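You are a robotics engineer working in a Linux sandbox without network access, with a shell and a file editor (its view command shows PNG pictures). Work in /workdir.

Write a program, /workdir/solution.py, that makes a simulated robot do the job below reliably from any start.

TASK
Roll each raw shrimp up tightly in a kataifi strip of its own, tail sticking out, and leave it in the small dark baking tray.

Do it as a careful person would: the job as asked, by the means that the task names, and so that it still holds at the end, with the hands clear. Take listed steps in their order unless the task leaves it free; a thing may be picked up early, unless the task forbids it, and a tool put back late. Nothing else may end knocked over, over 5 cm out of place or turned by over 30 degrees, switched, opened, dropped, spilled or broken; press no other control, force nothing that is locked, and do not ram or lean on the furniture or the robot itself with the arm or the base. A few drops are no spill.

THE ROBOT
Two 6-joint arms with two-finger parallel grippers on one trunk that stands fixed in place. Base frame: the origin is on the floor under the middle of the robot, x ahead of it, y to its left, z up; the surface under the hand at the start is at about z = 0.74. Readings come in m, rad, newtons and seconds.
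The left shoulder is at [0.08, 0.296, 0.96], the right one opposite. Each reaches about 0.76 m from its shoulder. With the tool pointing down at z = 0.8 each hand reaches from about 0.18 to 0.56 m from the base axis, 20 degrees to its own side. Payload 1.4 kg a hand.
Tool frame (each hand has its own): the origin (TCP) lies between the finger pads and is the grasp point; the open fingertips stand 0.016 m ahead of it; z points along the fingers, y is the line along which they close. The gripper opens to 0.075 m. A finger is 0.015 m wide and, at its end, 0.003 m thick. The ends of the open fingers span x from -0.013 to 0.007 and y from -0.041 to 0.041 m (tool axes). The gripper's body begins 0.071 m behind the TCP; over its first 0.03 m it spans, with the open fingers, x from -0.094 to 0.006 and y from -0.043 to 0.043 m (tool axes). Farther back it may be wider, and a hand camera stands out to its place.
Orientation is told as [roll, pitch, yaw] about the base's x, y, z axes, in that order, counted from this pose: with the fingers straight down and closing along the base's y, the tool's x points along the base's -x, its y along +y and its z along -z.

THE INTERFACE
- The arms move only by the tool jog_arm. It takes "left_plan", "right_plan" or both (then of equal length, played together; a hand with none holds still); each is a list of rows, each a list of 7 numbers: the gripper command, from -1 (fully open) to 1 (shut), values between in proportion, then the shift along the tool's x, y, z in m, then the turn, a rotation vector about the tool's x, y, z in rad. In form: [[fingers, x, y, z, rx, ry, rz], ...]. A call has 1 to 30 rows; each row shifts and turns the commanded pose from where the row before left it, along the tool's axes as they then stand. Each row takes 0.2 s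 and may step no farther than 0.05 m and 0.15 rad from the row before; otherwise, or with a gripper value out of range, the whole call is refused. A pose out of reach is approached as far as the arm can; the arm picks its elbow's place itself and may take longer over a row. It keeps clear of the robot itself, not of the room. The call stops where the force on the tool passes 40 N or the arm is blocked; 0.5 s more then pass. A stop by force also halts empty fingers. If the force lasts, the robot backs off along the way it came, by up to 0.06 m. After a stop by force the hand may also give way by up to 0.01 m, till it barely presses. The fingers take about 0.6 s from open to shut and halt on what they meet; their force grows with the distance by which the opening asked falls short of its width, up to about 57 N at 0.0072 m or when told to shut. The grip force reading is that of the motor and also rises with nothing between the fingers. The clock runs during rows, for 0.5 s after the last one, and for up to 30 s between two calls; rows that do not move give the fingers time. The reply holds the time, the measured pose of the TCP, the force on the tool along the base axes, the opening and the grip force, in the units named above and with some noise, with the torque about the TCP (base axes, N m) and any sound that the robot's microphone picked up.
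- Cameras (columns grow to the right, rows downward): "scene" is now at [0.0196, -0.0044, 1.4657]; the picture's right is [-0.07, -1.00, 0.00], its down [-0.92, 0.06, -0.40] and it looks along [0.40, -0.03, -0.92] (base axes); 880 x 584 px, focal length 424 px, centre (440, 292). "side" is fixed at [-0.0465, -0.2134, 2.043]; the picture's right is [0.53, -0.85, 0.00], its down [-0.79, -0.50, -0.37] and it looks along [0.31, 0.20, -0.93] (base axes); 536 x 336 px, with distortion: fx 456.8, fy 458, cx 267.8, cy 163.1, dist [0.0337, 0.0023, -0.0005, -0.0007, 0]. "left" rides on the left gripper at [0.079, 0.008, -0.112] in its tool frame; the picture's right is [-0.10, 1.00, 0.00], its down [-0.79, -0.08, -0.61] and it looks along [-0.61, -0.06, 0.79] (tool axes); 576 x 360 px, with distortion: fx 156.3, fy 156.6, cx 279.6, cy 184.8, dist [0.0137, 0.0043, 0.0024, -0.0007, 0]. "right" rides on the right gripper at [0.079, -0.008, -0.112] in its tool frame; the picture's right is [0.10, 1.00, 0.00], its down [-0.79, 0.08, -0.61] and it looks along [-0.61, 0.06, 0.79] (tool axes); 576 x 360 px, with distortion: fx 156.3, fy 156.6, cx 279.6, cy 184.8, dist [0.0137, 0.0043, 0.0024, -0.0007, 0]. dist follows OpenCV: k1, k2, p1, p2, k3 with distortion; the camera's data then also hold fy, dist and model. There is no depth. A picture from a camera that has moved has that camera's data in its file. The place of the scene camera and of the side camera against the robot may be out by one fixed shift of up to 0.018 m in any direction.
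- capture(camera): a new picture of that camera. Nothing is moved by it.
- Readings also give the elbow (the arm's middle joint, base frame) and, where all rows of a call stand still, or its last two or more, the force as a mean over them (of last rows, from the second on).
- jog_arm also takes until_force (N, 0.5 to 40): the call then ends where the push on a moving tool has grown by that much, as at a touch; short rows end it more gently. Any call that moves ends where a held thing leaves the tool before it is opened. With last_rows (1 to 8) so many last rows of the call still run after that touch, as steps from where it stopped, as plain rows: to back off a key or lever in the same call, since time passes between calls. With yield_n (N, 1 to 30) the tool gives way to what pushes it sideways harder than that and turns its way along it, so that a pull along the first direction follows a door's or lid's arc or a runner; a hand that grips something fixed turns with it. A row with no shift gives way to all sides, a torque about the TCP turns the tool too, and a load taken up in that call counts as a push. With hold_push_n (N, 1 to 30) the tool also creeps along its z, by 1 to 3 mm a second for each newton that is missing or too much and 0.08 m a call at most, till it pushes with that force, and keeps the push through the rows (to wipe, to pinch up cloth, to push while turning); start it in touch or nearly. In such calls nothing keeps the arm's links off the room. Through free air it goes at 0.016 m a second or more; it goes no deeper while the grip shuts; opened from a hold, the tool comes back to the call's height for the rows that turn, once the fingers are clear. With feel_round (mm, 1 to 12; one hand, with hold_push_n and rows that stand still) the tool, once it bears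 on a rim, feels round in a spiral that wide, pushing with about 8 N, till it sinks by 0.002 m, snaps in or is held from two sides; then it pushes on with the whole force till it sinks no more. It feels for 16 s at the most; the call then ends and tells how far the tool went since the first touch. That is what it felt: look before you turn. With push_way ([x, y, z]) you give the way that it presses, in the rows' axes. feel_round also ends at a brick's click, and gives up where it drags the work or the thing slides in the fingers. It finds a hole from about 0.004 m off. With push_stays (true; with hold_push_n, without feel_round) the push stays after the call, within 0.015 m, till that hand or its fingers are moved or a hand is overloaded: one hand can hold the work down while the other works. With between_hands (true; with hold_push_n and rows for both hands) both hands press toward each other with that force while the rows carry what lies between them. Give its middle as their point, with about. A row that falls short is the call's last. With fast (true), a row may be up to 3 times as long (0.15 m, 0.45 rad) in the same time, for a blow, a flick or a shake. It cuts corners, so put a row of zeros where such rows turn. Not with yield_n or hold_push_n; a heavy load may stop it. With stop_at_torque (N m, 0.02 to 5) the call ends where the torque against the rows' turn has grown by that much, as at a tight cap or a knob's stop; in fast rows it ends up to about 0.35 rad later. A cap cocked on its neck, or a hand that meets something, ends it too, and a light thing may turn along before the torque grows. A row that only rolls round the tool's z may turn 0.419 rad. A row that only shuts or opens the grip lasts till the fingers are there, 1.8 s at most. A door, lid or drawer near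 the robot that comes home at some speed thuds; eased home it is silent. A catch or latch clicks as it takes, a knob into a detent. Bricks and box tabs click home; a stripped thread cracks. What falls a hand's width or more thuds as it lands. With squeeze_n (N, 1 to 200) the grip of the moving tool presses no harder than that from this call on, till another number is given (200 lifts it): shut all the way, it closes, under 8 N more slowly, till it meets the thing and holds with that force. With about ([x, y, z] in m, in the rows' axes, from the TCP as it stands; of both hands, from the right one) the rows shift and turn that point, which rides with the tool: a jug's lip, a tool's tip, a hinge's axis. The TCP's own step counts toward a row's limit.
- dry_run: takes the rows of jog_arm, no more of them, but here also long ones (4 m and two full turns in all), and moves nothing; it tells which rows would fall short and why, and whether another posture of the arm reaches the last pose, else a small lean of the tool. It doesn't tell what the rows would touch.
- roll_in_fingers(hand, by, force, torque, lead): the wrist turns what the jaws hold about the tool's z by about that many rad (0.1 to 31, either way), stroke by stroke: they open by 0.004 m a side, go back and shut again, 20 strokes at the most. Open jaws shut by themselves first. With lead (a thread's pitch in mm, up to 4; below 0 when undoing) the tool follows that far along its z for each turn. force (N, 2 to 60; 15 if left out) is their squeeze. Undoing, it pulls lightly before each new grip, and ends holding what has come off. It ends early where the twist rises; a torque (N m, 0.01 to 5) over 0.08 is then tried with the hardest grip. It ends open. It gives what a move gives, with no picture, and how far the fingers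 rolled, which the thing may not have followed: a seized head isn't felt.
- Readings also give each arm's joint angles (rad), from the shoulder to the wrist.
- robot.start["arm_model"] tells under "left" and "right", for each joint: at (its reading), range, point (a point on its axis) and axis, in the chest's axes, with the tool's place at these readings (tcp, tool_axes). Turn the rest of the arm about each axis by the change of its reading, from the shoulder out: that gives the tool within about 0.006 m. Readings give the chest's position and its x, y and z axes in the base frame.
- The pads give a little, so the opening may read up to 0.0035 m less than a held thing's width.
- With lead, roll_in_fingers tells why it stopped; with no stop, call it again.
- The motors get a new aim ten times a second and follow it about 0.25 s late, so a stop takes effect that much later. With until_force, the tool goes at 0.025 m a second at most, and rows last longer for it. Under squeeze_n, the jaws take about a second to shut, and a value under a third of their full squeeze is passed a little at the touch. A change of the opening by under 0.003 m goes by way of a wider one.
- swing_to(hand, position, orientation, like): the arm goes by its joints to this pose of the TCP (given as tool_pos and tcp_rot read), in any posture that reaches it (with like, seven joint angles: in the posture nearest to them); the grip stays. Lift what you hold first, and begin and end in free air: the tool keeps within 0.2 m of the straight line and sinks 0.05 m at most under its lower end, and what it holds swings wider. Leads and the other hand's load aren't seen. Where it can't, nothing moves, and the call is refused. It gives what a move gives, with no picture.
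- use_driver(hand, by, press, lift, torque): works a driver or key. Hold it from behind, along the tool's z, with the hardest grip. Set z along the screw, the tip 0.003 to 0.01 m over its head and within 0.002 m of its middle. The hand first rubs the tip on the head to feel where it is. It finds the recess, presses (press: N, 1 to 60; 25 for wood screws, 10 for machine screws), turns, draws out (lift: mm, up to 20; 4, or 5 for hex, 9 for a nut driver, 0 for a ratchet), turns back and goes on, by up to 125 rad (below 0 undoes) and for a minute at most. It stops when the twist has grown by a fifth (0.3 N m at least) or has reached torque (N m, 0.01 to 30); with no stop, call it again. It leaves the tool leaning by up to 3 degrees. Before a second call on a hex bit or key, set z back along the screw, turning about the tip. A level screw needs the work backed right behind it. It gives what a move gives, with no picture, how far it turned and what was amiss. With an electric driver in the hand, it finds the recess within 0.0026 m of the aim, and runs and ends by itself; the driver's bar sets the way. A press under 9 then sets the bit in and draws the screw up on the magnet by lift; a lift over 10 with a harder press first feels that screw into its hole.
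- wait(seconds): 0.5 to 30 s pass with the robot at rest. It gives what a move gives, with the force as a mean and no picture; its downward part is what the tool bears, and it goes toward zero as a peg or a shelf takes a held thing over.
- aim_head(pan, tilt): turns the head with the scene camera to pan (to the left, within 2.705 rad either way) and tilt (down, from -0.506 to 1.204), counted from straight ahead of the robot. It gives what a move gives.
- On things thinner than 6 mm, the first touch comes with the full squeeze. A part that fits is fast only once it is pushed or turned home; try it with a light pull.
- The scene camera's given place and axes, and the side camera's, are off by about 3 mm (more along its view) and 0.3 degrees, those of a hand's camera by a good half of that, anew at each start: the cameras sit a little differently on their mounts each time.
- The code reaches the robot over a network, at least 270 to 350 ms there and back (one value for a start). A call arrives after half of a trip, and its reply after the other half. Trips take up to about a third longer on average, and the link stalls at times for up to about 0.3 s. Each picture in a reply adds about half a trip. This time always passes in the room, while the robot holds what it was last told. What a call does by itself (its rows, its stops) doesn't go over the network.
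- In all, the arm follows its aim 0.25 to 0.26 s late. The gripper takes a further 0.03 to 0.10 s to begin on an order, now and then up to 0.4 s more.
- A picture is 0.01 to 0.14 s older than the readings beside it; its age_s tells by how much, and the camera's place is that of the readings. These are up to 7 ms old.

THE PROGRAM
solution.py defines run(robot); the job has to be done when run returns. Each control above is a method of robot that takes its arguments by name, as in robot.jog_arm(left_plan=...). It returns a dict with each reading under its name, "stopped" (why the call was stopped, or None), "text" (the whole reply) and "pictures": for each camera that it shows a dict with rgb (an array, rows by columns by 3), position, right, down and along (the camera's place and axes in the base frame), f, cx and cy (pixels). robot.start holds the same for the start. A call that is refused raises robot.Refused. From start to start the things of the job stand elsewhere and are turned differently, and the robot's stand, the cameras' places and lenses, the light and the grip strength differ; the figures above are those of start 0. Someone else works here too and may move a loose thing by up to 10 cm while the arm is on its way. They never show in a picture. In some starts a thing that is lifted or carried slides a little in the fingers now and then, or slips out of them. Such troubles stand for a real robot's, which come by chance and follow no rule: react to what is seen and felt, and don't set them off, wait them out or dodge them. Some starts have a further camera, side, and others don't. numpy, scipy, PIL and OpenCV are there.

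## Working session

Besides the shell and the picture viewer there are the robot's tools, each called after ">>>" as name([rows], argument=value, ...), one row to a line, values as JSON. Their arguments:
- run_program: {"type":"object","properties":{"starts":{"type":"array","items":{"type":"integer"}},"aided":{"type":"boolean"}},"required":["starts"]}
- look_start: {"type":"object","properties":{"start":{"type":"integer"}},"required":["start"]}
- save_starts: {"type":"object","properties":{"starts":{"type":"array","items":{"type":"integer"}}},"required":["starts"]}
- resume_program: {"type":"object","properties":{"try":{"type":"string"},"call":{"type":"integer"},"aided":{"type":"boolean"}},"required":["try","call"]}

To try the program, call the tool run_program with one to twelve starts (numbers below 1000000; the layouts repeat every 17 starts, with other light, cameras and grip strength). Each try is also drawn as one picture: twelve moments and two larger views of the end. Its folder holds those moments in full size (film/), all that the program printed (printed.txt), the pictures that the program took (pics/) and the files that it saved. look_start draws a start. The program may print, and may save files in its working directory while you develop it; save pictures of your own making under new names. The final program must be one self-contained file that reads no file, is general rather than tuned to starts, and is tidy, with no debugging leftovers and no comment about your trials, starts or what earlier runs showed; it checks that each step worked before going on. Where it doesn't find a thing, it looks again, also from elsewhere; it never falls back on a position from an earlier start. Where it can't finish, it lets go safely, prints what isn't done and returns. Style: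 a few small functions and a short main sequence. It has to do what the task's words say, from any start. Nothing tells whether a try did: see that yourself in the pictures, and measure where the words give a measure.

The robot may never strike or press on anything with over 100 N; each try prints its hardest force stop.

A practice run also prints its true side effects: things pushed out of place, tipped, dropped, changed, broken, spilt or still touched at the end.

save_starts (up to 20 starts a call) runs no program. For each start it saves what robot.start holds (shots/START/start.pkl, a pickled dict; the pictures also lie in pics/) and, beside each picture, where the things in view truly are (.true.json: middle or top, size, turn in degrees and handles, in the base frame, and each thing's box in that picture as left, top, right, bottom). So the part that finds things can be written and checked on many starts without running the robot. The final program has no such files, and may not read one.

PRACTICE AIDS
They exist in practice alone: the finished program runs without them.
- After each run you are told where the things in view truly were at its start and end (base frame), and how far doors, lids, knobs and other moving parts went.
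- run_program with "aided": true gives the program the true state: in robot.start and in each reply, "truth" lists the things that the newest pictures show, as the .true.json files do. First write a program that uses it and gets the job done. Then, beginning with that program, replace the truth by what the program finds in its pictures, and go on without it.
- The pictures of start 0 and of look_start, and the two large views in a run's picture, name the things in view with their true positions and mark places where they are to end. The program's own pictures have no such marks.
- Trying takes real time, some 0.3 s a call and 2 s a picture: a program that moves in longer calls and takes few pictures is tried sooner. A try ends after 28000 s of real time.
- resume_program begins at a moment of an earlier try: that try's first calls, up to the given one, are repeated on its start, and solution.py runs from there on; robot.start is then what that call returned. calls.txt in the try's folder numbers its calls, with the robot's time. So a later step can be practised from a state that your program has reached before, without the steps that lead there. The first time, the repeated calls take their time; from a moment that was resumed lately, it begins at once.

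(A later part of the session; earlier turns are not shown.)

```bash
cd /workdir/dev; cat p2_see.py
```

```text
# ---------------------------------------------------------------- seeing

def woodiness(tint):
    return np.clip(tint[..., 0] / 0.15, 0, 1)


def yellowness(tint):
    redder = tint[..., 0] - 0.36 * tint[..., 1]
    return np.clip(tint[..., 1] / 0.14 - 0.25, 0, 1) * np.clip(0.9 - redder / 0.09, 0, 1) * (redder > -0.2)


def darkness(tint):
    """High on the tray, low elsewhere, and zero where pastry or the picture's border hides what is there."""
    hidden = ndimage.binary_dilation((tint[..., 2] < -2.8) | (ndimage.median_filter(yellowness(tint), 5) > 0.45), iterations=2)
    return (np.clip(-(tint[..., 0] + tint[..., 1]) / 0.25, 0, 1) * (tint[..., 0] > -0.3) - 0.45) * ~hidden


def greyness(tint, grey):
    distance = np.linalg.norm((tint[..., :2] - grey) / [0.07, 0.085], axis=-1)
    return np.exp(-distance ** 4) * np.clip(tint[..., 2] / 0.4 + 3, 0, 1)


def box_outline(size, along, across):
    return np.maximum(np.abs(along) - size[0] / 2, np.abs(across) - size[1] / 2)


def shrimp_outline(along, across):
    radius = np.interp(along, [-0.053, -0.03, -0.005, 0.017], [0.0055, 0.008, 0.0102, 0.0097])
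    return np.maximum(np.hypot(np.maximum(along - 0.017, 0), across) - radius, -0.053 - along)


def matches(values, points, outline, half, band, angles):
    """Places where the values are high inside an outline and low in a band round it: (score, frame) pairs, best first."""
    cell = np.linalg.norm(points[1, 0] - points[0, 0])
    steps = np.arange(-int(half / cell), int(half / cell) + 1) * cell
    offsets = steps[:, None, None] * unit(points[1, 0] - points[0, 0]) + steps[None, :, None] * unit(points[0, 1] - points[0, 0])
    scores = []
    for angle in angles:
        distance = outline(offsets @ heading(angle), offsets @ heading(angle + np.pi / 2))
        inside, whole = (np.clip(0.5 - (distance - edge) / cell, 0, 1) for edge in (0, band))
        weights = inside / inside.sum() - (whole - inside) / max(np.sum(whole - inside), 1)
        scores.append(cv2.filter2D(np.float32(values), -1, np.float32(weights)))
    best, turns = np.max(scores, 0), np.argmax(scores, 0)
    peaks = np.argwhere(best == ndimage.maximum_filter(best, int(0.06 / cell)))
    return sorted(((best[i, j], Frame(points[i, j], angles[turns[i, j]])) for i, j in peaks), key=lambda match: -match[0])


def granite_tint(view, board):
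    """The colour of the counter beside the board, against which all tints of this camera are told."""
    points = grid(Frame(board.at(up=COUNTER_Z - BOARD_Z), board.yaw), (-0.16, 0.13), (-0.19, 0.19), 0.002)
    colours = view.colours(points)[box_outline(BOARD_SIZE, *board.local(points).transpose(2, 0, 1)[:2]) > 0.015]
    return np.median(tint_of(colours[colours.sum(1) > 30]), 0)


def find_board(view):
    """The board's top. The camera's height is put right by the board's known size."""
    points = grid(Frame(UP * BOARD_Z, 0), (0.17, 0.75), (-0.45, 0.45), 0.004)
    view.white = np.median(tint_of(view.colours(points[20:110, 15:-15])), (0, 1))
    score, board = matches(woodiness(view.tints(points)), points, partial(box_outline, BOARD_SIZE), 0.22, 0.02,
                           rad(np.arange(-30, 31, 2)))[0]
    if score < 0.35:
        return None
    for reach in (8, 3):
        sides, rays = board_edges(view, board, reach)

        def misses(change):
            moved = Frame(board.point + change[:3], board.yaw + change[3])
            return 3 * edge_misses(view.position, view.axes, sides, rays, moved)

        change = robust_fit(misses, np.zeros(4), np.array([0.02, 0.02, 0.012, 0.1]), np.geomspace(0.05, 0.01, 4))
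        board = Frame(board.point + change[:3] * [1, 1, 0], board.yaw + change[3])
        view.position[2] -= change[2]
    view.white = granite_tint(view, board)
    return board


def find_strips(view, board):
    """The middle of each strip that lies flat on the board, from right to left."""
    points = grid(board, (-0.19, 0.17), (-0.23, 0.19), 0.002)
    found = matches(yellowness(view.tints(points)), points, partial(box_outline, (STRIP_LENGTH, STRIP_WIDTH)), 0.135, 0.012,
                    rad(np.arange(-90, 90, 1)))
    return sorted((Lane(strip.point, strip.yaw) for score, strip in found[:2] if score > 0.5), key=lambda strip: strip.point[1])


def find_tray(view, board):
    points = grid(Frame(board.point * [1, 1, 0] + [0, 0, TRAY_RIM_Z], 0), (-0.3, 0.3), (-0.56, -0.1), 0.002)
    tint = view.tints(points)
    score, tray = matches(darkness(tint), points, partial(box_outline, TRAY_SIZE), 0.15, 0.015, rad(np.arange(-40, 41, 2)))[0]
    return Frame([*tray.point[:2], TRAY_FLOOR_Z], tray.yaw) if score > 0.35 else None


def find_shrimps(view, grey, around, size, cell, angles):
    """Bare shrimps near this point of a floor, clearest first: frames under their thickest part that point to the head."""
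    points = grid(Frame(around + UP * SHRIMP_RADIUS, 0), (-size[0], size[0]), (-size[1], size[1]), cell)
    found = matches(greyness(view.tints(points), grey), points, shrimp_outline, 0.065, 0.007, angles)
    return [(score, Frame(shrimp.at(up=-SHRIMP_RADIUS), shrimp.yaw)) for score, shrimp in found if score > 0.1]


def strip_white(view, strips):
    """The counter's tint for this camera, told from the strips that it sees."""
    colours = np.concatenate([view.colours(grid(strip, (-0.09, 0.09), (-0.01, 0.01), 0.002)).reshape(-1, 3) for strip in strips])
    colours = colours[colours.sum(1) > 0.5 * np.percentile(colours.sum(1), 90)]
    return np.median(tint_of(colours), 0) - STRIP_TINT


def end_outline(along, across):
    return np.maximum(np.abs(across) - STRIP_WIDTH / 2, -along)


def find_shrimp(view, near, swing):
    """The bare shrimp that lies close to this frame, along it within so many degrees, or None. In doubt it points the same way."""
    angles = near.yaw + rad(np.arange(-swing, swing, 3))
    found = [(score - doubt - np.linalg.norm(shrimp.point - near.point), shrimp) for flip, doubt in ((0, 0), (np.pi, 0.02))
             for score, shrimp in find_shrimps(view, SHADED_TINT, near.point, (0.075, 0.075), 0.0015, angles + flip) if score > 0.35]
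    return max(found, key=lambda match: match[0])[1] if found else None


def find_bare_shrimps(view, board):
    """Shrimps on the board or on the counter to its left, each with how clearly it shows."""
    middle, size = np.array([0.46, board.point[1] + 0.16, COUNTER_Z + 0.003]), np.array([0.29, 0.34])
    found = [(score, shrimp) for score, shrimp in find_shrimps(view, SHRIMP_TINT, middle, size, 0.002, rad(np.arange(0, 360, 5)))
             if score > 0.5 and np.all(np.abs(shrimp.point - middle)[:2] < size - 0.03)]
    for _, shrimp in found:
        if box_outline(BOARD_SIZE, *board.local(shrimp.point)[:2]) < 0.005:
            shrimp.point += (view.position - shrimp.point) * (BOARD_Z - middle[2]) / (view.position[2] - middle[2])
    return found


def find_end(view, lane, reach=0.035):
    """The lane, moved to where the end of its strip lies within this reach along it, or None."""
    points = grid(Frame(lane.at(up=STRIP_THICK), lane.yaw), (-0.035 - reach, 0.035 + reach), (-0.06, 0.06), 0.001)
    found = matches(yellowness(view.tints(points)), points, end_outline, 0.04, 0.008, lane.yaw + rad(np.arange(-6, 7, 2)))
    return next((Lane(end.at(up=-STRIP_THICK), lane.yaw) for score, end in found
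                 if score > 0.4 and np.all(np.abs(lane.local(end.point)[:2]) < [reach, 0.035])), None)


def pastry(view, points):
    """Which of these points show kataifi, and not just its mirror image in the tray."""
    tint = view.tints(points)
    yellow = ndimage.binary_opening(ndimage.median_filter(yellowness(tint), 3) > 0.45, np.ones((5, 5)))
    return yellow & (tint[..., 2] > np.median(tint[yellow, 2]) - 0.85) if yellow.any() else yellow


def find_roll(view, near, radius):
    """A lane that starts under the wrapped shrimp close to this one, or None. It tells where the strip's free end is."""
    ahead, _, above = near.local(view.position) - UP * radius
    points = grid(Frame(near.at(up=radius), near.yaw), (-0.06, 0.06), (-0.045, 0.045), 0.001)
    sleeve = pastry(view, points)
    back = np.argmax(ndimage.minimum_filter1d(sleeve.sum(1), 9, origin=-4) > 13)
    if not 3 < back < 90 or sleeve[back + 4:back + 24].sum(1).min() < 18:
        return None
    across = np.average(np.arange(90), weights=sleeve[back + 1:back + 7].sum(0))
    roll = Lane(points[back, int(across)] + near.axes @ [(radius + 0.002) * np.hypot(1, ahead / above), 0, -radius], near.yaw)
    flat = pastry(view, grid(Frame(roll.at(up=STRIP_THICK), near.yaw), (-0.01, 0.19), (-0.055, 0.055), 0.001))
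    roll.loose = 0.001 * np.argmax(np.cumsum(np.minimum(flat.sum(1), 32) - 14)) - 0.01
    return roll


def find_wall(view, wall, middle):
    """The lane from the tray's wall, moved to where the tray's rim now is, or None. The tray's middle lies so far across."""
    centre = Frame(wall.at(TRAY_INSIDE[1] / 2, middle, TRAY_RIM_Z - TRAY_FLOOR_Z), wall.yaw)
    points = grid(centre, (-0.15, 0.15), (-0.17, 0.17), 0.001)
    found = matches(darkness(view.tints(points)), points, partial(box_outline, TRAY_SIZE[::-1] + 0.004), 0.135, 0,
                    wall.yaw + rad(np.arange(-10, 10.1, 1)))
    Lane.score = next((score for score, tray in found if np.linalg.norm(tray.point - centre.point) < 0.035), 0) #DBG2
    return next((Lane(tray.at(-TRAY_INSIDE[1] / 2, -middle, TRAY_FLOOR_Z - TRAY_RIM_Z), tray.yaw) for score, tray in found
                 if score > 0.09 and np.linalg.norm(tray.point - centre.point) < 0.035), None)
```

```bash
cd /workdir/dev; cat p3_roll.py
```

```text
# ---------------------------------------------------------------- getting ready

class Lane(Frame):
    """A line on the board or in the tray along which a roll runs."""

    def sense(self, arm):
        """Which way round this arm's hand closes along the lane."""
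        return 1 if np.sin(self.yaw + arm.side * np.pi / 4) > 0 else -1

    def hand(self, arm, along=0.0, up=0.0, tilt=0.0, depth=0.0, across=0.0, lean=LEANS[0]):
        """Pose of a hand that closes along the lane, tilted forward, with its fingertips depth past the point."""
        sense = self.sense(arm)
        point = self.at(along - depth * np.sin(tilt), across, up - depth * np.cos(tilt))
        return pose(point, wrapped(self.yaw - sense * np.pi / 2), sense * tilt, lean)

    def back_finger(self, arm, along, up, tilt, opening, lean=LEANS[0]):
        """The same, told by the tip of the finger that trails."""
        return self.hand(arm, along + opening / 2 * np.cos(tilt), up - opening / 2 * np.sin(tilt), tilt, lean=lean)


class Bench:
    """Both arms, the head camera, and the board as it was last seen."""

    def __init__(self, robot):
        self.robot, self.board = robot, None
        self.left, self.right = Arm(robot, "left"), Arm(robot, "right")

    def park(self, *arms):
        """Lift these hands and put them aside, out of the head camera's view of the work."""
        for arm in arms:
            beside = arm.side * self.board.point[1] + 0.34 if self.board else 0
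            aside = pose([0.31, arm.side * max(0.30, beside), 0.98], 0)
            if arm.place[2] < BOARD_Z + 0.05:
                arm.move(raised(arm.place, 0.04), free=True)
            if not np.allclose(arm.place, aside, atol=0.02):
                arm.travel(aside)

    def other(self, arm):
        return self.right if arm is self.left else self.left

    def easiest(self, poses, what, leans=LEANS, enough=EASY_ELBOW):
        """The arm and the first lean with which the elbow is bent enough in these poses, or else most; they are a function of the arm."""
        def ease(choice):
            return min(choice[1].ease(*leaning(poses(choice[1]), choice[0])), enough)

        nearer = self.left if poses(self.left)[0][1] > 0 else self.right
        lean, arm = max(product(leans, (nearer, self.other(nearer))), key=ease)
        if not ease((lean, arm)):
            raise Stuck(what + " is out of reach")
        return arm, lean

    def survey(self, find, trouble):
        """What find makes of a picture of the whole counter; the head turns for further looks if need be."""
        self.park(self.right, self.left)
        for pan, tilt in HEAD_TURNS:
            self.robot.aim_head(pan=pan, tilt=tilt)
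            view = View(self.robot.capture(camera="scene")["pictures"]["scene"])
            board = find_board(view)
            self.board = board or self.board
            if found := board and find(view, board):
                return found
        raise Stuck(trouble)


def need(found, trouble):
    if found is None:
        raise Stuck(trouble)
    return found


def calibrate(arm, board, strips):
    """Learn the arm's errors from close views of the board's outline and a touch on it. False if too little fits."""
    arm.error[:], arm.sightings, fitting = 0, [], 0
    for up, tilt, least in ((0.11, 0, 0), (0.05, 20, 15), (0.05, -35, 0), (0.04, 0, 0)):
        for lean in rad(np.arange(least, 40, 5)):
            point = board.at(0, arm.side * (0.135 - 0.076 * np.cos(lean) - 0.128 * np.sin(lean)))
            point[0] = max(board.point[0] - 0.115, np.clip(board.point[0], 0.30, 0.36)) - 0.1 * np.sin(rad(min(tilt, 0)))
            place = Lane(point, board.yaw).hand(arm, 0, up, rad(tilt), lean=lean)
            if arm.reaches(place):
                arm.travel(place, 0.02)
                fitting += arm.learn_from(arm.look(), board)
                break
    arm.white = strip_white(arm.sightings[0][1], strips)
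    spot = Lane(board.at(np.clip(0.37 - board.point[0], -0.09, 0.04)), board.yaw).hand(arm)
    spot[5] = need(arm.least_lean(spot), "the board is out of reach")
    arm.move(raised(spot, 0.04), free=True)
    too_high = arm.feel(spot) - BOARD_Z
    arm.error[8] -= too_high
    arm.place[2] -= too_high
    note('cal', arm.name, fitting, np.degrees(arm.error[:6]).round(1), (arm.error[6:9] * 1000).round(1), 'high %.1f' % (1000 * too_high), arm.white.round(2)) #DBG
    return fitting > 200 and abs(too_high) < 0.012


def get_ready(bench):
    """Calibrate both arms on the board. Returns True."""
    def both_strips(view, board):
        return strips if len(strips := find_strips(view, board)) == 2 else None

    strips = bench.survey(both_strips, "the two strips are not to be seen")
    for _ in range(3):
        board, good = bench.board, True
        for arm in (bench.left, bench.right):
            good &= calibrate(arm, board, strips)
            bench.park(arm)
        strips = bench.survey(both_strips, "the two strips are not to be seen")
        if good and np.abs(board_corners(board) - board_corners(bench.board)).max() < 0.006:
            break
    else:
        raise Stuck("the hands' cameras do not agree with the board")
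    return True


# ---------------------------------------------------------------- bringing a strip within easy reach

def look_at_end(arm, lane, tilt, lean):
    """The lane from the strip's end as it is seen from close by."""
    arm.travel(lane.hand(arm, 0.01, 0.05, tilt, lean=lean), OPEN)
    return need(arm.seek(find_end, lane), "the strip's end is not to be seen")


def scoop_end(arm, lane, edge, tilt, lean):
    """Pinch the end that overhangs the board from below, this far along it. True if it is held."""
    opening = min(0.02 / np.sin(-tilt), OPEN)
    finger = partial(lane.back_finger, arm, tilt=tilt, lean=lean)
    arm.move(finger(-0.007, 0.01, opening=opening), opening=opening, free=True)
    arm.move(*[finger(along, up, opening=opening) for along, up in ((-0.007, -0.008), (edge, -0.008), (edge, 0.005))], step=0.004)
    widths = np.linspace(opening, PINCH, int(opening / 0.005))
    arm.move(*[finger(edge, 0.009 - 0.004 * width / opening, opening=width) for width in widths], opening=widths)
    return arm.width > PINCH + 0.0003


def draw_near(bench, near, by, tilt):
    """Take the strip by its near end and draw it so far toward the robot. False if that end cannot be taken."""
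    arm, lean = bench.easiest(lambda arm: [near.hand(arm, 0.003, 0, tilt)], "the strip's near end", np.sort(LEANS)[1:])
    for deepest in (0.007, 0.009, 0.011):
        near = look_at_end(arm, near, tilt, lean)
        overhang = box_outline(BOARD_SIZE, *bench.board.local(near.point)[:2])
        if overhang < 0.007:
            break
        held = scoop_end(arm, near, min(overhang - 0.005, deepest), tilt, lean)
        goal = max((near.hand(arm, 0.025 - by, 0.06, last, lean=lean) for last in (tilt, rad(-18), 0)), key=arm.ease)
        note('draw', arm.name, 'by %.0f W%.1f' % (1000 * by, 1000 * arm.width), np.degrees([tilt, *goal[3:]]).round()) #DBG
        if held:
            arm.move(near.hand(arm, 0.01, 0.035, tilt, lean=lean), goal, step=0.01, thin=True)
        arm.grip(0.03)
        arm.move(raised(arm.place, 0.05), free=True)
        if held:
            return True
    return False


def ready_strip(bench):
    """The lane from the far end of the rightmost strip, which is first drawn near if that end lies too far off."""
    strip = bench.survey(find_strips, "no strip is to be seen")[0]
    yaw = wrapped(strip.yaw, np.pi)
    near, far = (Lane(strip.point - way * STRIP_LENGTH / 2 * heading(yaw), yaw + (way < 0) * np.pi) for way in (1, -1))
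    by = min(far.point[0] - EASY_END, bench.board.local(far.point)[0] + BOARD_SIZE[0] / 2 - FLAP - 0.03)
    tilts = [tilt for tilt, arm in product(SCOOP_TILTS, (bench.left, bench.right)) if arm.reaches(near.hand(arm, 0.003, 0, tilt, lean=rad(5)))]
    if by < 0.045 or not tilts or not draw_near(bench, near, by, tilts[0]):
        return far
    lane = bench.survey(lambda view, _: find_end(view, Lane(far.at(by / 2), far.yaw), by / 2 + 0.03), "the strip's end is not to be seen")
    note('drawn', (far.local(lane.point)[:2] * 1000).round()) #DBG
    return lane


# ---------------------------------------------------------------- laying a shrimp on its strip

def on_board(point):
    return point[2] > BOARD_Z - 0.005


def grasp_pose(arm, shrimp, leans):
    """The most upright pose across this shrimp that the arm reaches, or None."""
    def strain(place):
        return 1.5 * abs(place[4]) + abs(place[5] - LEANS[0]) - 0.07 * np.cos(place[3] - arm.place[3])

    places = [pose(shrimp.point, wrapped(shrimp.yaw + flip), tilt, lean)
              for flip, tilt, lean in product((0, np.pi), rad(np.arange(-40, 41, 10)), leans)]
    return next((place for place in sorted(places, key=strain) if arm.reaches(place, raised(place, 0.07))), None)


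def pick_shrimp(arm, shrimp, leans, swing, opening):
    """Look closely at the shrimp and lift it. Returns the hand's lean and the shrimp's heading against it, or None."""
    for look in range(5):
        if shrimp is None or (place := grasp_pose(arm, shrimp, leans)) is None:
            return None
        if look and np.linalg.norm((place - arm.place)[:2]) < 0.015 and np.cos(place[3] - arm.place[3]) > 0.9:
            break
        arm.travel(raised(place, 0.06), OPEN)
        shrimp = find_shrimp(arm.look(), shrimp, swing)
    else:
        return None
    arm.move(raised(place, 0.035), opening=opening, free=True)
    if on_board(place):
        place[2] = BOARD_Z + STRIP_THICK / 2
        arm.move(raised(place, arm.corner(place) + 0.015), free=True)
    else:
        place[2] = arm.feel(place)
    note('pick', arm.name, np.degrees(place[3:]).round(), 'floor %.1f' % (1000 * (place[2] - shrimp.point[2])), end=' ') #DBG
    if place[2] < shrimp.point[2] + 0.013:
        arm.move(raised(place, max(GRIP_HEIGHT, arm.corner(place) + 0.002)), step=0.005)
        arm.grip(0, GENTLE)
        note('z%.1f w%.1f' % (1000 * (arm.true_place(arm.joints)[2] - place[2]), 1000 * arm.width), end=' ') #DBG
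    arm.move(raised(place, 0.07), step=0.015)
    note('w%.1f' % (1000 * arm.width)) #DBG
    by_the_tail = arm.width < 0.0185
    return (place[5], shrimp.yaw - place[3] + np.pi * by_the_tail) if arm.holds() else None


def put_shrimp(arm, place):
    """Let the held shrimp go just over the surface under this pose. False if it was lost on the way."""
    place = raised(place, GRIP_HEIGHT + 0.0035)
    arm.travel(raised(place, 0.045))
    if not arm.holds():
        return False
    arm.move(raised(place, 0.012), free=True)
    arm.move(place, step=0.004)
    tell_put(arm, place) #DBG
    let_go(arm, raised(place, 0.025), raised(place, 0.05), opening=OPEN)
    tell_put(arm, place, '\n') #DBG
    return True


def let_go(arm, *places, opening):
    """Open a little, draw the fingers off what they held, then open wide on the way to the last pose."""
    narrow = arm.width + 0.008
    arm.grip(narrow)
    arm.move(*places, opening=[narrow, opening], step=[0.008, 0.02], swing=0.14, free=True)


def spare_spot(arm, layer, board, lean):
    """A pose on the board in which one arm can leave a shrimp for the other, or for another grip."""
    places = [pose(board.at(along, across), board.yaw, 0, lean) for across in (0.0, 0.115) for along in (-0.06, -0.03, 0.0, 0.03)]
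    place = max(places, key=lambda place: min(arm.ease(place), max(map(layer.ease, leaning([place], LEANS[0]) + leaning([place], LEANS[2])))))
    return need(place if arm.reaches(place) else None, "no spot on the board is within reach")


def well_laid(lane, shrimp):
    along, across, _ = lane.local(shrimp.point)
    return abs(along - FLAP) < 0.006 and abs(across) < 0.007 and abs(np.cos(shrimp.yaw - lane.yaw)) < 0.14


def lay_shrimp(bench, lane, shrimp=None):
    """Lay a shrimp across the strip, a flap's length from its end. Returns the lane and the shrimp as they then lie."""
    def across_strip(arm, lean=LEANS[0]):
        return [lane.hand(arm, FLAP, STRIP_THICK + up, lean=lean) for up in (0, 0.06)]

    missed = []
    for attempt in range(12):
        layer, swing = bench.easiest(across_strip, "the strip")[0], 45 if shrimp else 90
        if shrimp is None:
            shrimps = bench.survey(find_bare_shrimps, "no shrimp is to be seen")
            shrimp = max(shrimps, key=lambda one: one[0] + 0.15 * on_board(one[1].point)
                         - 0.06 * sum(np.linalg.norm(one[1].point - spot) < 0.03 for spot in missed))[1]
        arm = layer if on_board(shrimp.point) else bench.left
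        direct = [lean for lean in ANY_LEANS[ANY_LEANS < rad(26)] if arm.ease(*across_strip(arm, lean)) > rad(35)]
        leans = ANY_LEANS if grasp_pose(arm, shrimp, direct) is None else direct
        bench.park(bench.other(arm))
        missed.append(shrimp.point)
        grip, shrimp = pick_shrimp(arm, shrimp, leans, swing, (0.038, 0.032)[attempt % 2]), None
        if grip is None:
            continue
        lean, twist = grip
        place = across_strip(arm, lean)[0] if lean in direct else spare_spot(arm, layer, bench.board, lean)
        if arm.place[0] > place[0]:        # come back first, clear of what stands behind the board
            arm.move(np.r_[place[0], arm.place[1:]], step=0.03, free=True)
        if not put_shrimp(arm, place):
            continue
        view = arm.look()
        shrimp = find_shrimp(view, Frame(place[:3], place[3] + twist), 45)
        if lean in direct:
            end = find_end(view, lane) or arm.seek(find_end, lane)
            lane, shrimp = (end, shrimp) if end else (ready_strip(bench), None)
            tell(arm, lane, 'laid %s' % (shrimp and (lane.local(shrimp.point)[:2] * 1000).round())) #DBG
            if shrimp and well_laid(lane, shrimp):
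                return lane, shrimp
    raise Stuck("the shrimp will not lie across its strip")


# ---------------------------------------------------------------- folding the flap over it

def pinch_end(arm, lane, lean):
    """Hold the flat end down with the leading finger and push it up into a loop with the other. True if the loop is held."""
    def finger(up, opening):
        tilt = max(-np.arcsin(0.0015 / (min(opening, BITE) + 0.003)), PINCH_TILT)
        return lane.back_finger(arm, BITE - opening, up, tilt, opening, lean)

    widths = np.linspace(BITE + 0.008, DOUBLE_PINCH, 9)
    arm.move(finger(0.02, widths[0]), opening=widths[0], free=True)
    floor = arm.feel(finger(0.0, widths[0])) - lane.point[2] + 0.0075 * np.sin(lean)
    path = [finger(floor, width) for width in widths]
    arm.move(*path, opening=widths, thin=True)
    note('pinch floor %.1f' % (1000 * floor)) #DBG
    if arm.width > DOUBLE_PINCH + 0.0005:
        return True
    tell(arm, lane, 'REJECT W%.1f' % (1000 * arm.width)) #DBG
    arm.move(*path[-2::-1], finger(0.03, widths[0]), opening=[*widths[-2::-1], widths[0]], thin=True)
    tell(arm, lane, 'raised') #DBG
< truncated lines 301-342 >
...) < 0.97:
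            return None
        if pinch_end(arm, lane, lean):
            break
    else:
        raise Stuck("the strip's end cannot be pinched up")
    tell(arm, lane, 'held %s %d %d over0 W%.1f' % (arm.name, round(np.degrees(PINCH_TILT)), round(np.degrees(lean)), 1000 * arm.width)) #DBG
    arm.move(*flap_path(arm, lane, along, lean, slant), step=0.008, swing=0.1, thin=True)
    tell(arm, lane, 'wrapped 40 W%.1f S%d' % (1000 * arm.width, round(np.degrees(slant)))) #DBG
    arm.grip(0.012)
    roll = Lane(lane.at(along), lane.yaw + slant)
    arm.move(*wipe_path(arm, roll, lean), opening=WIPE_OPENINGS, step=0.005, swing=0.1)
    arm.move(roll.hand(arm, 0, 0.06, lean=lean), opening=OPEN, swing=0.12, free=True)
    tell(arm, lane, 'folded') #DBG
    side_view(arm, roll, 'fold') #DBG
    seen = arm.seek(find_roll, roll, FOLD_RADIUS)
    if seen and roll.local(seen.point)[0] > -0.025:
        return seen
    smooth_back(arm, roll, lean)
    tell(arm, lane, 'raised') #DBG


# ---------------------------------------------------------------- carrying and winding

def pinch_sleeve(hand, arm, tilt):
    """Push the slack out of the fold from behind, then close on the shrimp in it. Returns the roll's radius, or None."""
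    def finger(along, up, opening):
        return hand(along + opening / 2 * np.cos(tilt), up - opening / 2 * np.sin(tilt), tilt)

    low = max(FOLD_RADIUS - CARRY_DEPTH + FOLD_RADIUS * np.sin(tilt), 0.003)
    arm.move(finger(-0.024, 0.045, 0.056), opening=0.056, free=True)
    arm.move(finger(-0.024, low + 0.006, 0.056), finger(-0.022, low, 0.056), finger(-0.011, low, 0.048), finger(-0.011, low, 0.033),
             opening=[0.056, 0.056, 0.048, 0.033], step=[0.008, 0.003, 0.003, 0.003])
    return arm.width / 2 + 0.001 if arm.grip(0, GENTLE) > 0.02 else None


def carry_legs(arm, roll, goal, tilts, lean, aside=0.0):
    """Poses that take a roll, lift it till its loose end hangs, bring it over the goal, and lay that end out."""
    start, end = partial(roll.hand, arm, lean=lean), partial(goal.hand, arm, lean=lean)
    loose = STRIP_LENGTH - FLAP
    return ([start(-0.03, 0, tilts[0]), start(-0.03, 0.06, tilts[0]), start(0.02, 0.05, tilts[0])],
            [start(0.03, loose + 0.025, tilts[1])],
            [end(loose + 0.03, loose + 0.04, tilts[2], across=aside)],
            [end(0.055, 0.045, tilts[3], across=aside / 4), end(0.014, 0.025, tilts[3]), end(0, 0.013, tilts[3])])


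def plan_carry(arm, roll, goal, last_tilts):
    """The tilts for the four legs and the lean with which the arm best carries this roll, and its strain; or None."""
    for least, lean in product(rad([42, 1]), LEANS):
        tilts = []
        for leg, choices in enumerate((*CARRY_TILTS, last_tilts)):
            easy = (tilt for tilt in rad(choices) if arm.ease(*carry_legs(arm, roll, goal, [tilt] * 4, lean)[leg]) > least)
            tilts.append(next(easy, None))
            if tilts[-1] is None:
                break
        else:
            return tilts, lean, max(lean, LEANS[0]) - least / 2


def carry_roll(arm, roll, goal, tail_side, last_tilts, aside=0.0):
    """Take the folded shrimp by its sleeve and set it down at the start of the goal lane, with its loose end laid out."""
    tilts, lean, _ = need(plan_carry(arm, roll, goal, last_tilts), "the roll cannot be carried within reach")
    goal = Lane(goal.at(across=tail_side * TAILWARD), goal.yaw)
    behind = roll.hand(arm, -0.03, 0, tilts[0], lean=lean)
    arm.travel(raised(behind, 0.06), 0.004)
    roll.point[2] = arm.feel(behind)
    note('carry', arm.name, np.degrees([*tilts, lean]).round(), 'floor %.1f' % (1000 * (roll.point[2] - BOARD_Z))) #DBG
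    arm.move(raised(behind, 0.045))
    for _ in range(4):
        arm.move(roll.hand(arm, 0, 0.06, tilts[0], lean=lean), opening=OPEN, free=True)
        roll = need(arm.seek(find_roll, roll, FOLD_RADIUS), "the folded shrimp is not to be seen")
        roll.point = roll.at(across=tail_side * TAILWARD)
        taking, lifting, hanging, laying = carry_legs(arm, roll, goal, tilts, lean, tail_side * aside)
        radius = pinch_sleeve(partial(roll.hand, arm, lean=lean), arm, tilts[0])
        tell(arm, roll, 'pinched') #DBG
        if radius and arm.move(taking[-1], *lifting) and arm.holds():
            break
        arm.grip(0.04)
    else:
        raise Stuck("the folded shrimp cannot be lifted")
    arm.travel(*hanging)
    arm.move(*laying[:2], free=True, step=[0.014, 0.01])
    tell(arm, goal, 'over') #DBG
    if not arm.holds():
        raise Stuck("the folded shrimp slipped out of the fingers")
    hand = partial(goal.hand, arm, tilt=tilts[3], lean=lean)
    up = radius + 0.003 + 0.009 * abs(np.sin(tilts[3]))
    arm.move(hand(0.004, up + 0.004, depth=CARRY_DEPTH), hand(0, up, depth=CARRY_DEPTH), step=0.004)
    tell(arm, goal, 'down') #DBG
    let_go(arm, hand(0, up, depth=-0.018), hand(0, radius, depth=-0.035), opening=0.06)
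    tell(arm, goal, 'left') #DBG
    side_view(arm, goal, 'left') #DBG


def hand_over(bench, roll, seat, tail_side):
    """Turn the roll with the left hand so that it lies across the board, where the right one can take it to its seat."""
    left, right, board = bench.left, bench.right, bench.board
    yaw = wrapped(roll.yaw + np.pi / 2)
    goals = [Lane(board.at(max(along, 0.33 - board.point[0])) - back * heading(yaw), yaw)
             for along in (-0.06, -0.085) for back in (0.02, 0.05, 0.08, -0.01, -0.04)]

    def strain(goal):
        plans = plan_carry(left, roll, goal, PASSING_TILTS), plan_carry(right, goal, seat, SETTING_TILTS)
        return np.inf if None in plans else plans[0][2] + plans[1][2] + plans[1][0][0] - plans[1][0][3]

    goal = min(goals, key=strain)
    bench.park(right)
    carry_roll(left, roll, goal, tail_side, PASSING_TILTS)
    bench.park(left)
    return goal


def wall_lane(tray, yaw, middle):
    """The lane that leaves a side wall of the tray with about this heading and has the tray's middle so far across."""
    yaw = tray.yaw + np.pi / 2 * np.sign(np.sin(yaw - tray.yaw))
    return Lane(Frame(tray.point, yaw).at(-TRAY_INSIDE[1] / 2, -middle), yaw)


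def choose_wall(bench, yaw, tail_side, end):
    """A lane from the side wall of the tray that suits the right hand's hold on a roll with this heading, near one end."""
    tray = bench.survey(find_tray, "the tray is not to be seen")
    sense = np.sign(np.sin(yaw - Lane(tray.point, yaw).hand(bench.right)[3]))
    room = TRAY_INSIDE[0] / 2 - 0.012 - (GRIP_TO_TAIL if tail_side * end * sense < 0 else GRIP_TO_HEAD + 0.009)
    middle = sense * max(end * room, NEAREST_LANE - tray.point[0])
    return wall_lane(tray, sense * np.pi / 2, middle), middle


def measure_wall(arm, wall, middle):
    """The lane from the wall as it is seen and felt from close by, or None if the tray is not there."""
    lean = need(arm.least_lean(wall.hand(arm, 0.04), wall.hand(arm, 0.04, 0.06)), "the tray is out of reach")
    arm.travel(wall.hand(arm, FOLD_RADIUS, FOLD_RADIUS, LOOK_TILT, -0.06, lean=lean), 0.06)
    if (wall := arm.seek(find_wall, wall, middle)) is None:
        return None
    spot = wall.hand(arm, 0.04, lean=lean)
    arm.move(raised(spot, 0.04), opening=0.004, swing=0.12, free=True)
    wall.point[2] = arm.feel(spot)
    note('tray floor %.1f' % (1000 * (wall.point[2] - TRAY_FLOOR_Z))) #DBG
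    arm.move(raised(spot, 0.03), wall.hand(arm, FOLD_RADIUS, FOLD_RADIUS, LOOK_TILT, -0.035, lean=lean), opening=0.06, free=True)
    wall = find_wall(arm.look(), wall, middle) or wall
    arm.move(raised(arm.place, 0.03))
    return wall


def ride_over(arm, roll, radius, first, press, lean):
    """Roll forward under the leading fingertip, from this angle off the top, till both fingers can close on the roll.

    Returns how far the roll has run."""
    angles = np.linspace(first, np.pi / 2 + FIRST_TILT, 9)
    runs = radius * (angles - first)
    outs = radius + np.interp(angles, [max(first, 0) + rad(20), angles[-1]], [-press, 0.0035])
    widths = np.maximum(2 * radius * np.sin(angles - FIRST_TILT) + 0.004, 0.012)

    def finger(angle, run, out, width):
        return roll.back_finger(arm, run + out * np.sin(angle), radius + out * np.cos(angle), FIRST_TILT, -width - 0.003, lean)

    arm.move(raised(finger(first, 0, radius + 0.006, widths[0]), 0.012), opening=widths[0], swing=0.14, free=True)
    arm.move(finger(first, 0, radius + 0.004, widths[0]), *map(finger, angles, runs, outs, widths), opening=[widths[0], *widths], step=0.005)
    return runs[-1]


def stroke(arm, wall, roll, radius, length, press, lean):
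    """Roll the roll forward by about this length and bring it back to the wall. Returns its radius as felt, or None if it was missed."""
    turning = length / (radius + 0.002) - np.pi / 2
    first = np.clip(LAST_TILT - turning, rad(-20), rad(30))
    last = np.clip(turning + first, rad(20), LAST_TILT)
    hand, across = partial(roll.hand, arm, lean=lean), wall.local(roll.point)[1]
    back = partial(wall.hand, arm, across=across - np.clip(0.3 * across, -0.004, 0.004), lean=lean)
    run = ride_over(arm, roll, radius, first, press, lean)
    tell(arm, roll, '  rode %.0f' % (1000 * run)) #DBG
    if arm.grip(0, GENTLE) < 0.02:
        note('MISSED %.0f' % (1000 * arm.width)) #DBG
        let_go(arm, hand(run, radius, FIRST_TILT, -0.022), back(radius, radius, LOOK_TILT, -0.035), opening=0.06)
        return None
    radius, tilts = arm.width / 2 + 0.001, np.linspace(FIRST_TILT, last, 8)
    rolling = [hand(run + radius * (tilt - FIRST_TILT), radius + up, tilt, -0.001) for tilt, up in zip(tilts, np.linspace(0, 0.002, 8))]
    along = radius + WALL_GAP
    arm.move(*rolling[1:], raised(rolling[-1], 0.004), back(along, radius + 0.006, last, -0.001), back(along, radius + 0.0015, last, -0.001),
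             step=0.006, swing=0.2)
    tell(arm, wall, '  back') #DBG
    let_go(arm, back(along, radius, last, -0.022), back(along, radius, LOOK_TILT, -0.035), opening=0.06)
    return radius


def look_in_tray(bench, wall, middle, across, radius, lean):
    """The lane from the wall and the roll as they now lie. The roll is sought at the wall first, then farther out."""
    arm = bench.right
    for _ in range(3):
        for along, back in ((radius, 0.035), (0.05, 0.055), (0.09, 0.055), (radius, 0.065)):
            arm.move(wall.hand(arm, along, radius, LOOK_TILT, -back, across, lean), opening=0.06, free=True)
            view = arm.look()
            if (seen := find_wall(view, wall, middle)) is None:
                continue
            Lane.moved = wall.local(seen.point)[0] #DBG
            wall = Lane(seen.point, wall.yaw + 0.5 * (seen.yaw - wall.yaw))
            if roll := find_roll(view, Lane(wall.at(along, across), wall.yaw), radius):
                return wall, roll
        floor, across = wall.point[2], 0.0
        wall = wall_lane(bench.survey(find_tray, "the tray is not to be seen"), wall.yaw, middle)
        wall.point[2] = floor
        arm.travel(wall.hand(arm, 0.04, 0.07, LOOK_TILT, lean=lean))
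    raise Stuck("the roll is not to be seen in the tray")


def wind(bench, wall, middle, radius=FOLD_RADIUS, before=STRIP_LENGTH):
    """Roll forward and draw back to the wall, which keeps the roll from unwinding, until no strip is left.

    Returns the wall's lane as it was last seen."""
    arm, across, idle, missed = bench.right, 0.0, 0, 0
    lean = need(arm.least_lean(wall.hand(arm, 0.0, 0.02, FIRST_TILT), wall.hand(arm, 0.015, 0.013, LAST_TILT),
                               wall.hand(arm, 0.06, 0.013, LAST_TILT), leans=np.sort(LEANS)), "the tray is out of reach")
    note('lean %.0f' % np.degrees(lean)) #DBG
    for _ in range(14):
        wall, roll = look_in_tray(bench, wall, middle, across, radius, lean)
        tell_cycle(arm, wall, roll, Lane.moved, radius) #DBG
        if missed > 2:
            raise Stuck("the fingers keep missing the roll")
        if roll.loose < (0.025 if before > 0.033 else 0.033):
            return need(wall if radius > LEAST_RADIUS else None, "the strip has not wound round its shrimp")
        before, idle = roll.loose, (idle + 1 if roll.loose > before - 0.006 else 0)
        along, across, _ = wall.local(roll.point)
        roll = Lane(wall.at(max(along + 0.003, radius), across), wall.yaw)
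        felt = stroke(arm, wall, roll, radius, before - 0.008 + 0.008 * idle, 0.003 + 0.001 * min(idle, 2), lean)
        radius, missed = (felt, 0) if felt else (radius, missed + 1)
    raise Stuck("the strip does not wind up")


def roll_up(bench, second):
    """Lay a shrimp on the next strip, fold the strip over it, carry both to the tray and wind the rest of the strip on."""
    lane = ready_strip(bench)
    set_way(bench, lane) #DBG
    for _ in range(4):
        lane, shrimp = lay_shrimp(bench, lane)
        if roll := fold_flap(bench, lane, shrimp):
            break
    else:
        raise Stuck("the strip does not stay folded over its shrimp")
    tail_side = -np.sign(np.sin(shrimp.yaw - lane.yaw))
    for _ in range(3):
        wall, middle = choose_wall(bench, roll.yaw + second * np.pi / 2, tail_side, 1 if second else -1)
        if wall := measure_wall(bench.right, wall, middle):
            break
    else:
        raise Stuck("the tray is not to be seen from close by")
    seat = Lane(wall.at(FOLD_RADIUS - 0.001), wall.yaw)
    if second:
        roll = hand_over(bench, roll, seat, tail_side)
    carry_roll(bench.right, roll, seat, tail_side, SETTING_TILTS, 0.01)
    wall = wind(bench, wall, middle)
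    end_view(bench.right, wall) #DBG
    return wall, middle


def check_roll(bench, wall, middle):
    """Look at a finished roll once more, and wind it up again if it has come open."""
    arm = bench.right
    arm.move(raised(arm.place, 0.04), free=True)
    lean = need(arm.least_lean(wall.hand(arm, 0.04, 0.06)), "the tray is out of reach")
    arm.travel(wall.hand(arm, 0.04, 0.07, LOOK_TILT, lean=lean))
    note('check') #DBG
    wind(bench, wall, middle, ROLL_RADIUS, 0.0)


def set_down(arm):
    """Lower what this hand still holds to the height of the board, and let go."""
    arm.restart()
    if arm.holds():
        arm.travel(np.r_[arm.place[:2], BOARD_Z + 0.015, arm.place[3:]], step=0.015)
    arm.grip(0.05)


def main(robot):
    bench, finished = Bench(robot), []

    def attempt(what, step, *arguments):
        try:
            return step(*arguments)
        except (Stuck, robot.Refused) as reason:
            print(f"Not done: {what}, since {reason}")
            note("STUCK", reason) #DBG
            set_down(bench.right)
            set_down(bench.left)

    if attempt("both rolls", get_ready, bench):
        for second in (0, 1):
            if second not in V('rolls', (0, 1)): continue #DBG
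            finished.append(attempt(f"roll {second + 1}", roll_up, bench, second))
    if len(finished) == 2 and finished[0]:
        attempt("roll 1", check_roll, bench, *finished[0])
    bench.park(bench.right, bench.left)
    bench.survey(find_tray, '') #DBG
```

```bash
cd /workdir/dev; sed -n 295,345p p3_roll.py; cat dbg.py; cat v4.py xv.py; cat ed.py
```

```text
    note('pinch floor %.1f' % (1000 * floor)) #DBG
    if arm.width > DOUBLE_PINCH + 0.0005:
        return True
    tell(arm, lane, 'REJECT W%.1f' % (1000 * arm.width)) #DBG
    arm.move(*path[-2::-1], finger(0.03, widths[0]), opening=[*widths[-2::-1], widths[0]], thin=True)
    tell(arm, lane, 'raised') #DBG
    return False


def flap_path(arm, lane, along, lean=0.0, slant=0.0):
    """Poses that carry the pinched end up over the shrimp, which lies this far along the strip, and at this slant.

    They end before the strip would be creased outward at the fingertips."""
    radius, path = SHRIMP_RADIUS + STRIP_THICK / 2, []
    for angle, tilt in zip(rad(np.linspace(25, 135, 11)), np.r_[PINCH_TILT, np.linspace(PINCH_TILT, FOLD_TILT, 10)]):
        free = along - BITE - radius * angle - 0.002
        ahead = along - radius * np.sin(angle) - free * np.cos(angle)
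        path.append(lane.hand(arm, ahead, radius * (1 - np.cos(angle)) + free * np.sin(angle) + 0.003,
                              tilt, 0, slant * (ahead - BITE), lean))
    return path


def wipe_path(arm, roll, lean=0.0):
    """Poses in which the trailing finger strokes the flap down the shrimp's front, with the openings WIPE_OPENINGS."""
    path = ((0.014, 0.032, 25), (0.017, 0.021, 10), (0.0175, 0.011, 10), (0.024, 0.018, 10), (0.024, 0.04, 10))
    return [roll.back_finger(arm, along, up, rad(tilt), opening, lean) for (along, up, tilt), opening in zip(path, WIPE_OPENINGS)]


def smooth_back(arm, roll, lean):
    """Sweep a flap that has not stayed over the shrimp back down onto the board."""
    path = ((0.022, 0.05), (0.022, 0.03), (-0.012, 0.03), (-0.022, 0.02), (-0.026, 0.007), (-FLAP - 0.015, 0.006), (-FLAP - 0.015, 0.04))
    arm.move(*[roll.hand(arm, along, up, rad(10), lean=lean) for along, up in path], opening=[0.004] * len(path), step=0.008)


def fold_flap(bench, lane, shrimp):
    """Fold the strip's end over the shrimp. Returns a lane that starts under the shrimp, or None if it has to be laid anew."""
    along, slant = lane.local(shrimp.point)[0], wrapped(shrimp.yaw - lane.yaw - np.pi / 2, np.pi)

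    def poses(arm):
        return [lane.hand(arm, BITE / 2, 0, PINCH_TILT), *flap_path(arm, lane, along)[::-3], *wipe_path(arm, Lane(lane.at(along), lane.yaw))[:3]]

    arm, lean = bench.easiest(poses, "the strip's end", np.sort(LEANS), rad(42))
    bench.park(bench.other(arm))
    for _ in range(4):
        lane = look_at_end(arm, lane, 0, lean)
        seen = arm.seek(find_shrimp, shrimp, 30)
        note('again', seen and (shrimp.local(seen.point)[:2] * 1000).round(), seen and np.degrees(wrapped(seen.yaw - shrimp.yaw)).round()) #DBG
        if seen is None or np.linalg.norm(shrimp.local(seen.point)[:2]) > 0.02 or np.cos(seen.yaw - shrimp.yaw) < 0.97:
            return None
        if pinch_end(arm, lane, lean):
            break
import pickle, builtins, os, re
np.set_printoptions(precision=4, suppress=True, linewidth=200)
_LOG=open('log.txt','w'); _N=[0]
def note(*a,**k): builtins.print(*a,file=_LOG,**k); _LOG.flush()
def start_no():
    m=re.search(r'start(\d+)',os.getcwd()); return int(m.group(1)) if m else None
VAR={}
def V(name,default): return VAR.get(name,default)
class Spy:
    def __init__(s,r): s.r=r; s.start=r.start; s.Refused=r.Refused; s.truth=r.start.get('truth'); s.t=0; s.fake=getattr(r,'is_fake',None) is True if type(r).__name__=='Fake' else False
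    def __getattr__(s,n):
        def f(**k):
            rep=getattr(s.r,n)(**k)
            if rep.get('truth') is not None: s.truth=rep['truth']
            s.t=rep.get('time_s',s.t); return rep
        return f
def things(robot,name):
    t=robot.truth or []; t=t['things'] if isinstance(t,dict) else t
    return [x for x in t if name in x['name'] and ('centre' in x or 'top' in x)]
def run(robot):
    try: SPY[0]=Spy(robot); main(SPY[0])
    except Exception:
        import traceback; note(traceback.format_exc()); builtins.print('EXC')
def keep(robot,tag,view,near=None,got=None,**more):
    if robot.fake: return
    _N[0]+=1; d=dict(view.__dict__); d['rgb']=view.rgb.astype(np.uint8)
    pickle.dump(dict(view=d,truth=robot.truth,near=near and (near.point,near.yaw),got=got,t=robot.t,**more),open('d%03d_%s.pkl'%(_N[0],tag),'wb'))
def grip_point(t): return np.array(t['centre'])+0.021*heading(rad(t['yaw']))
def strip_ends(t): c=np.array(t['own_corners']); return np.array([c[:2].mean(0),c[2:].mean(0)])
WAY={1:1,-1:1}
def way_of(ln): return WAY[1]
def roll_now(robot,ln):
    t=min(things(robot,'raw'),key=lambda t:np.linalg.norm(grip_point(t)-ln.at(0.03))); c=grip_point(t)
    k=min((strip_ends(s)[::way_of(ln)] for s in things(robot,'strip')),key=lambda k:np.linalg.norm(k[0]-c))
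    return ln.local(c),wrapped(rad(t['yaw'])-ln.yaw),t['tilt'],ln.local(k)
def tell(a,ln,tag):
    if a.robot.fake or not a.robot.truth: return note(tag)
    tip=ln.local(a.true_place(a.joints)[:3])*1000
    try: c,y,t,k=roll_now(a.robot,ln)
    except Exception: return note(tag,'?')
    c=c*1000; k=k*1000; d=k[0]-c
    note('%s w%.0f tip%.0f,%.0f s%.0f,%.0f,%.0f y%d a%.0f r%.0f o%.0f L%.0f,%.0f,%.0f'%(tag,a.width*1000,tip[0],tip[2],*c,np.degrees(wrapped(y-np.pi/2,np.pi)),np.degrees(np.arctan2(-d[0],-d[2]))%360,np.hypot(d[0],d[2]),d[1],k[1,0]-c[0],k[1,1]-c[1],k[1,2]))
def tell_cycle(a,wall,roll,moved,radius):
    s=wall.local(roll.point)*1000; head='c w%+.0f s%.0f,%.0f l%.0f r%.1f'%(1000*moved,s[0],s[1],1000*roll.loose,1000*radius)
    if a.robot.fake or not a.robot.truth: return note(head)
    try:
        t=min(things(a.robot,'raw'),key=lambda t:np.linalg.norm(grip_point(t)-roll.point)); h=heading(rad(t['yaw'])); c=grip_point(t)
        k=min((strip_ends(s)[::way_of(wall)] for s in things(a.robot,'strip')),key=lambda k:np.linalg.norm(k[0]-c)); d=(k[0]-c)@wall.axes; e=(k[1]-c)@wall.axes
        tr=things(a.robot,'tray')[0]; tray=Frame(tr.get('centre',tr.get('top')),wrapped(rad(tr['yaw']+90),np.pi))
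        note(head,'T g%.0f z%.0f a%.0f L%.0f,%.0f i%.0f o%.0f y%.0f'%(85-1000*abs(tray.local(c)[1]),1000*(c[2]-0.744),np.degrees(np.arctan2(-d[0],-d[2]))%360,1000*e[0],1000*(k[1,2]-0.744),1000*(k[0]-c)@h,1000*(k[1]-c)@h,np.degrees(np.arcsin(h@wall.axes[:,0]))))
    except Exception as x: note(head,'?')
def pic(a,tag,at):
    v=a.look(); _N[0]+=1; c=v.pixels(at).round().astype(int); im=v.rgb[max(0,c[1]-45):c[1]+45,c[0]-50:c[0]+50]
    if a.robot.fake or not im.size: return
    im=cv2.resize(im,(300,270),interpolation=cv2.INTER_CUBIC).clip(0,255).astype(np.uint8)
    cv2.putText(im,'%s %s'%(start_no(),tag),(3,14),0,0.5,(0,255,0)); cv2.imwrite('snap%03d.png'%_N[0],im[...,::-1])
def end_view(a,wall):
    a.move(raised(a.place,0.01)); lean=a.least_lean(wall.hand(a,0.015,0.05),leans=rad([35,30,25,20,10]))
    if lean:
        a.move(wall.hand(a,0.015,0.05,lean=lean),opening=0.07,free=True); pic(a,'end',wall.at(0.015,0,0.015))
    note('t%.0f'%a.robot.t)
_feel=Arm.feel
Arm.feel=lambda a,p: (a.move(p),p[2])[1] if a.robot.fake else _feel(a,p)
SPY=[None]
def _dump(tag,f):
    def g(view,*a,**k):
        r=f(view,*a,**k); near=a[0] if a else None
        keep(SPY[0],tag,view,near,None,way=dict(WAY),args=[x for x in a[1:]],arm='',found=(r.point,r.yaw) if isinstance(r,Frame) else None)
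        if r is None: note('NONE',tag,_N[0])
        return r
    return g
find_shrimp=_dump('shrimp',find_shrimp); find_end=_dump('end',find_end); find_roll=_dump('roll',find_roll); find_wall=_dump('wall',find_wall); find_board=_dump('scene',find_board)
def set_way(b,ln):
    if b.robot.fake or not b.robot.truth: return
    k=min((strip_ends(s) for s in things(b.robot,'strip')),key=lambda k:np.linalg.norm(k.mean(0)-ln.at(0.115))); w=1 if np.linalg.norm(k[0]-ln.point)<np.linalg.norm(k[1]-ln.point) else -1
    WAY[1]=w; note('lane',(ln.local(k[::w])*1000).round().tolist(),'t%.0f'%b.robot.t)
def tell_put(a,place,end=' | '):
    if a.robot.fake or not a.robot.truth: return
    try:
        tip=a.true_place(a.joints)[:3]; t=min(things(a.robot,'raw'),key=lambda t:np.linalg.norm(grip_point(t)-tip)); c=grip_point(t)
        k=min((strip_ends(s) for s in things(a.robot,'strip')),key=lambda k:np.linalg.norm(k.mean(0)-tip))
        note('z%.1f F%.0f s%.0f,%.0f,%.1f n%.0f'%(1000*(tip[2]-place[2]),a.reply[a.name+'_wrist_force'][2],*(1000*(c-tip)[:2]),1000*(c[2]-0.762),1000*np.linalg.norm(k[1]-k[0])),end=end)
    except Exception: note('?',end=end)
def side_view(a,ln,tag):
    if tag not in V('views',()): return
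    here,op=a.place,a.opening; lean=a.least_lean(ln.hand(a,0.0,0.06),leans=rad([45,40,35,30,25,20]))
    if lean:
        a.move(raised(here,0.015),ln.hand(a,0.0,0.06,lean=lean),opening=0.075,swing=0.14); pic(a,tag,ln.at(0,0,0.015)); a.move(raised(here,0.015),here,opening=op,swing=0.14)
_CL=open('calls.log','w'); _play=Arm.play
def _logged(a,rows,**o):
    ok=_play(a,rows,**o); p=a.true_place(a.joints)
    builtins.print('%.1f %s n%d'%(a.robot.t,a.name[0],len(rows)),(p[:3]*1000).round(1),np.degrees(p[3:]).round(),'q',np.degrees(a.joints).round(),'F',np.round(a.reply[a.name+'_wrist_force']),'w%.1f'%(1000*a.width),*[((grip_point(t)-p[:3])*1000).round() for t in things(a.robot,'raw') if np.linalg.norm(grip_point(t)-p[:3])<0.13],'' if ok else 'STOP',file=_CL); _CL.flush(); return ok
Arm.play=_logged
_move=Arm.move
def _checked(a,*places,**k):
    ok=_move(a,*places,**k)
    if ok:
        d=a.true_place(a.goal)-places[-1]; d[3]=wrapped(d[3])
        if np.linalg.norm(d[:3])>0.002 or np.abs(d[3:]).max()>0.06: note('FAR %s'%a.name[0],(d[:3]*1000).round(),np.degrees(d[3:]).round())
    return ok
Arm.move=_checked
VARS=[dict(PINCH_TILT=rad(t),FLAP=f) for t in (-6,-11) for f in (0.076,0.084)]; VAR['views']=('fold',)
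_i=(start_no() or 0); _ru=roll_up
def roll_up(bench,second):
    v=VARS[(_i+second*(1+_i//4%3))%len(VARS)]; globals().update(v); note({k:round(float(x),4) for k,x in v.items()})
    return _ru(bench,second)
def sub(f,a,b):
    p=open(f).read(); assert p.count(a)==1,(f,a,p.count(a)); open(f,'w').write(p.replace(a,b))
def between(f,a,b,new):
    p=open(f).read(); i=p.index(a); j=p.index(b,i+1) if b else len(p); open(f,'w').write(p[:i]+new+p[j:])
```

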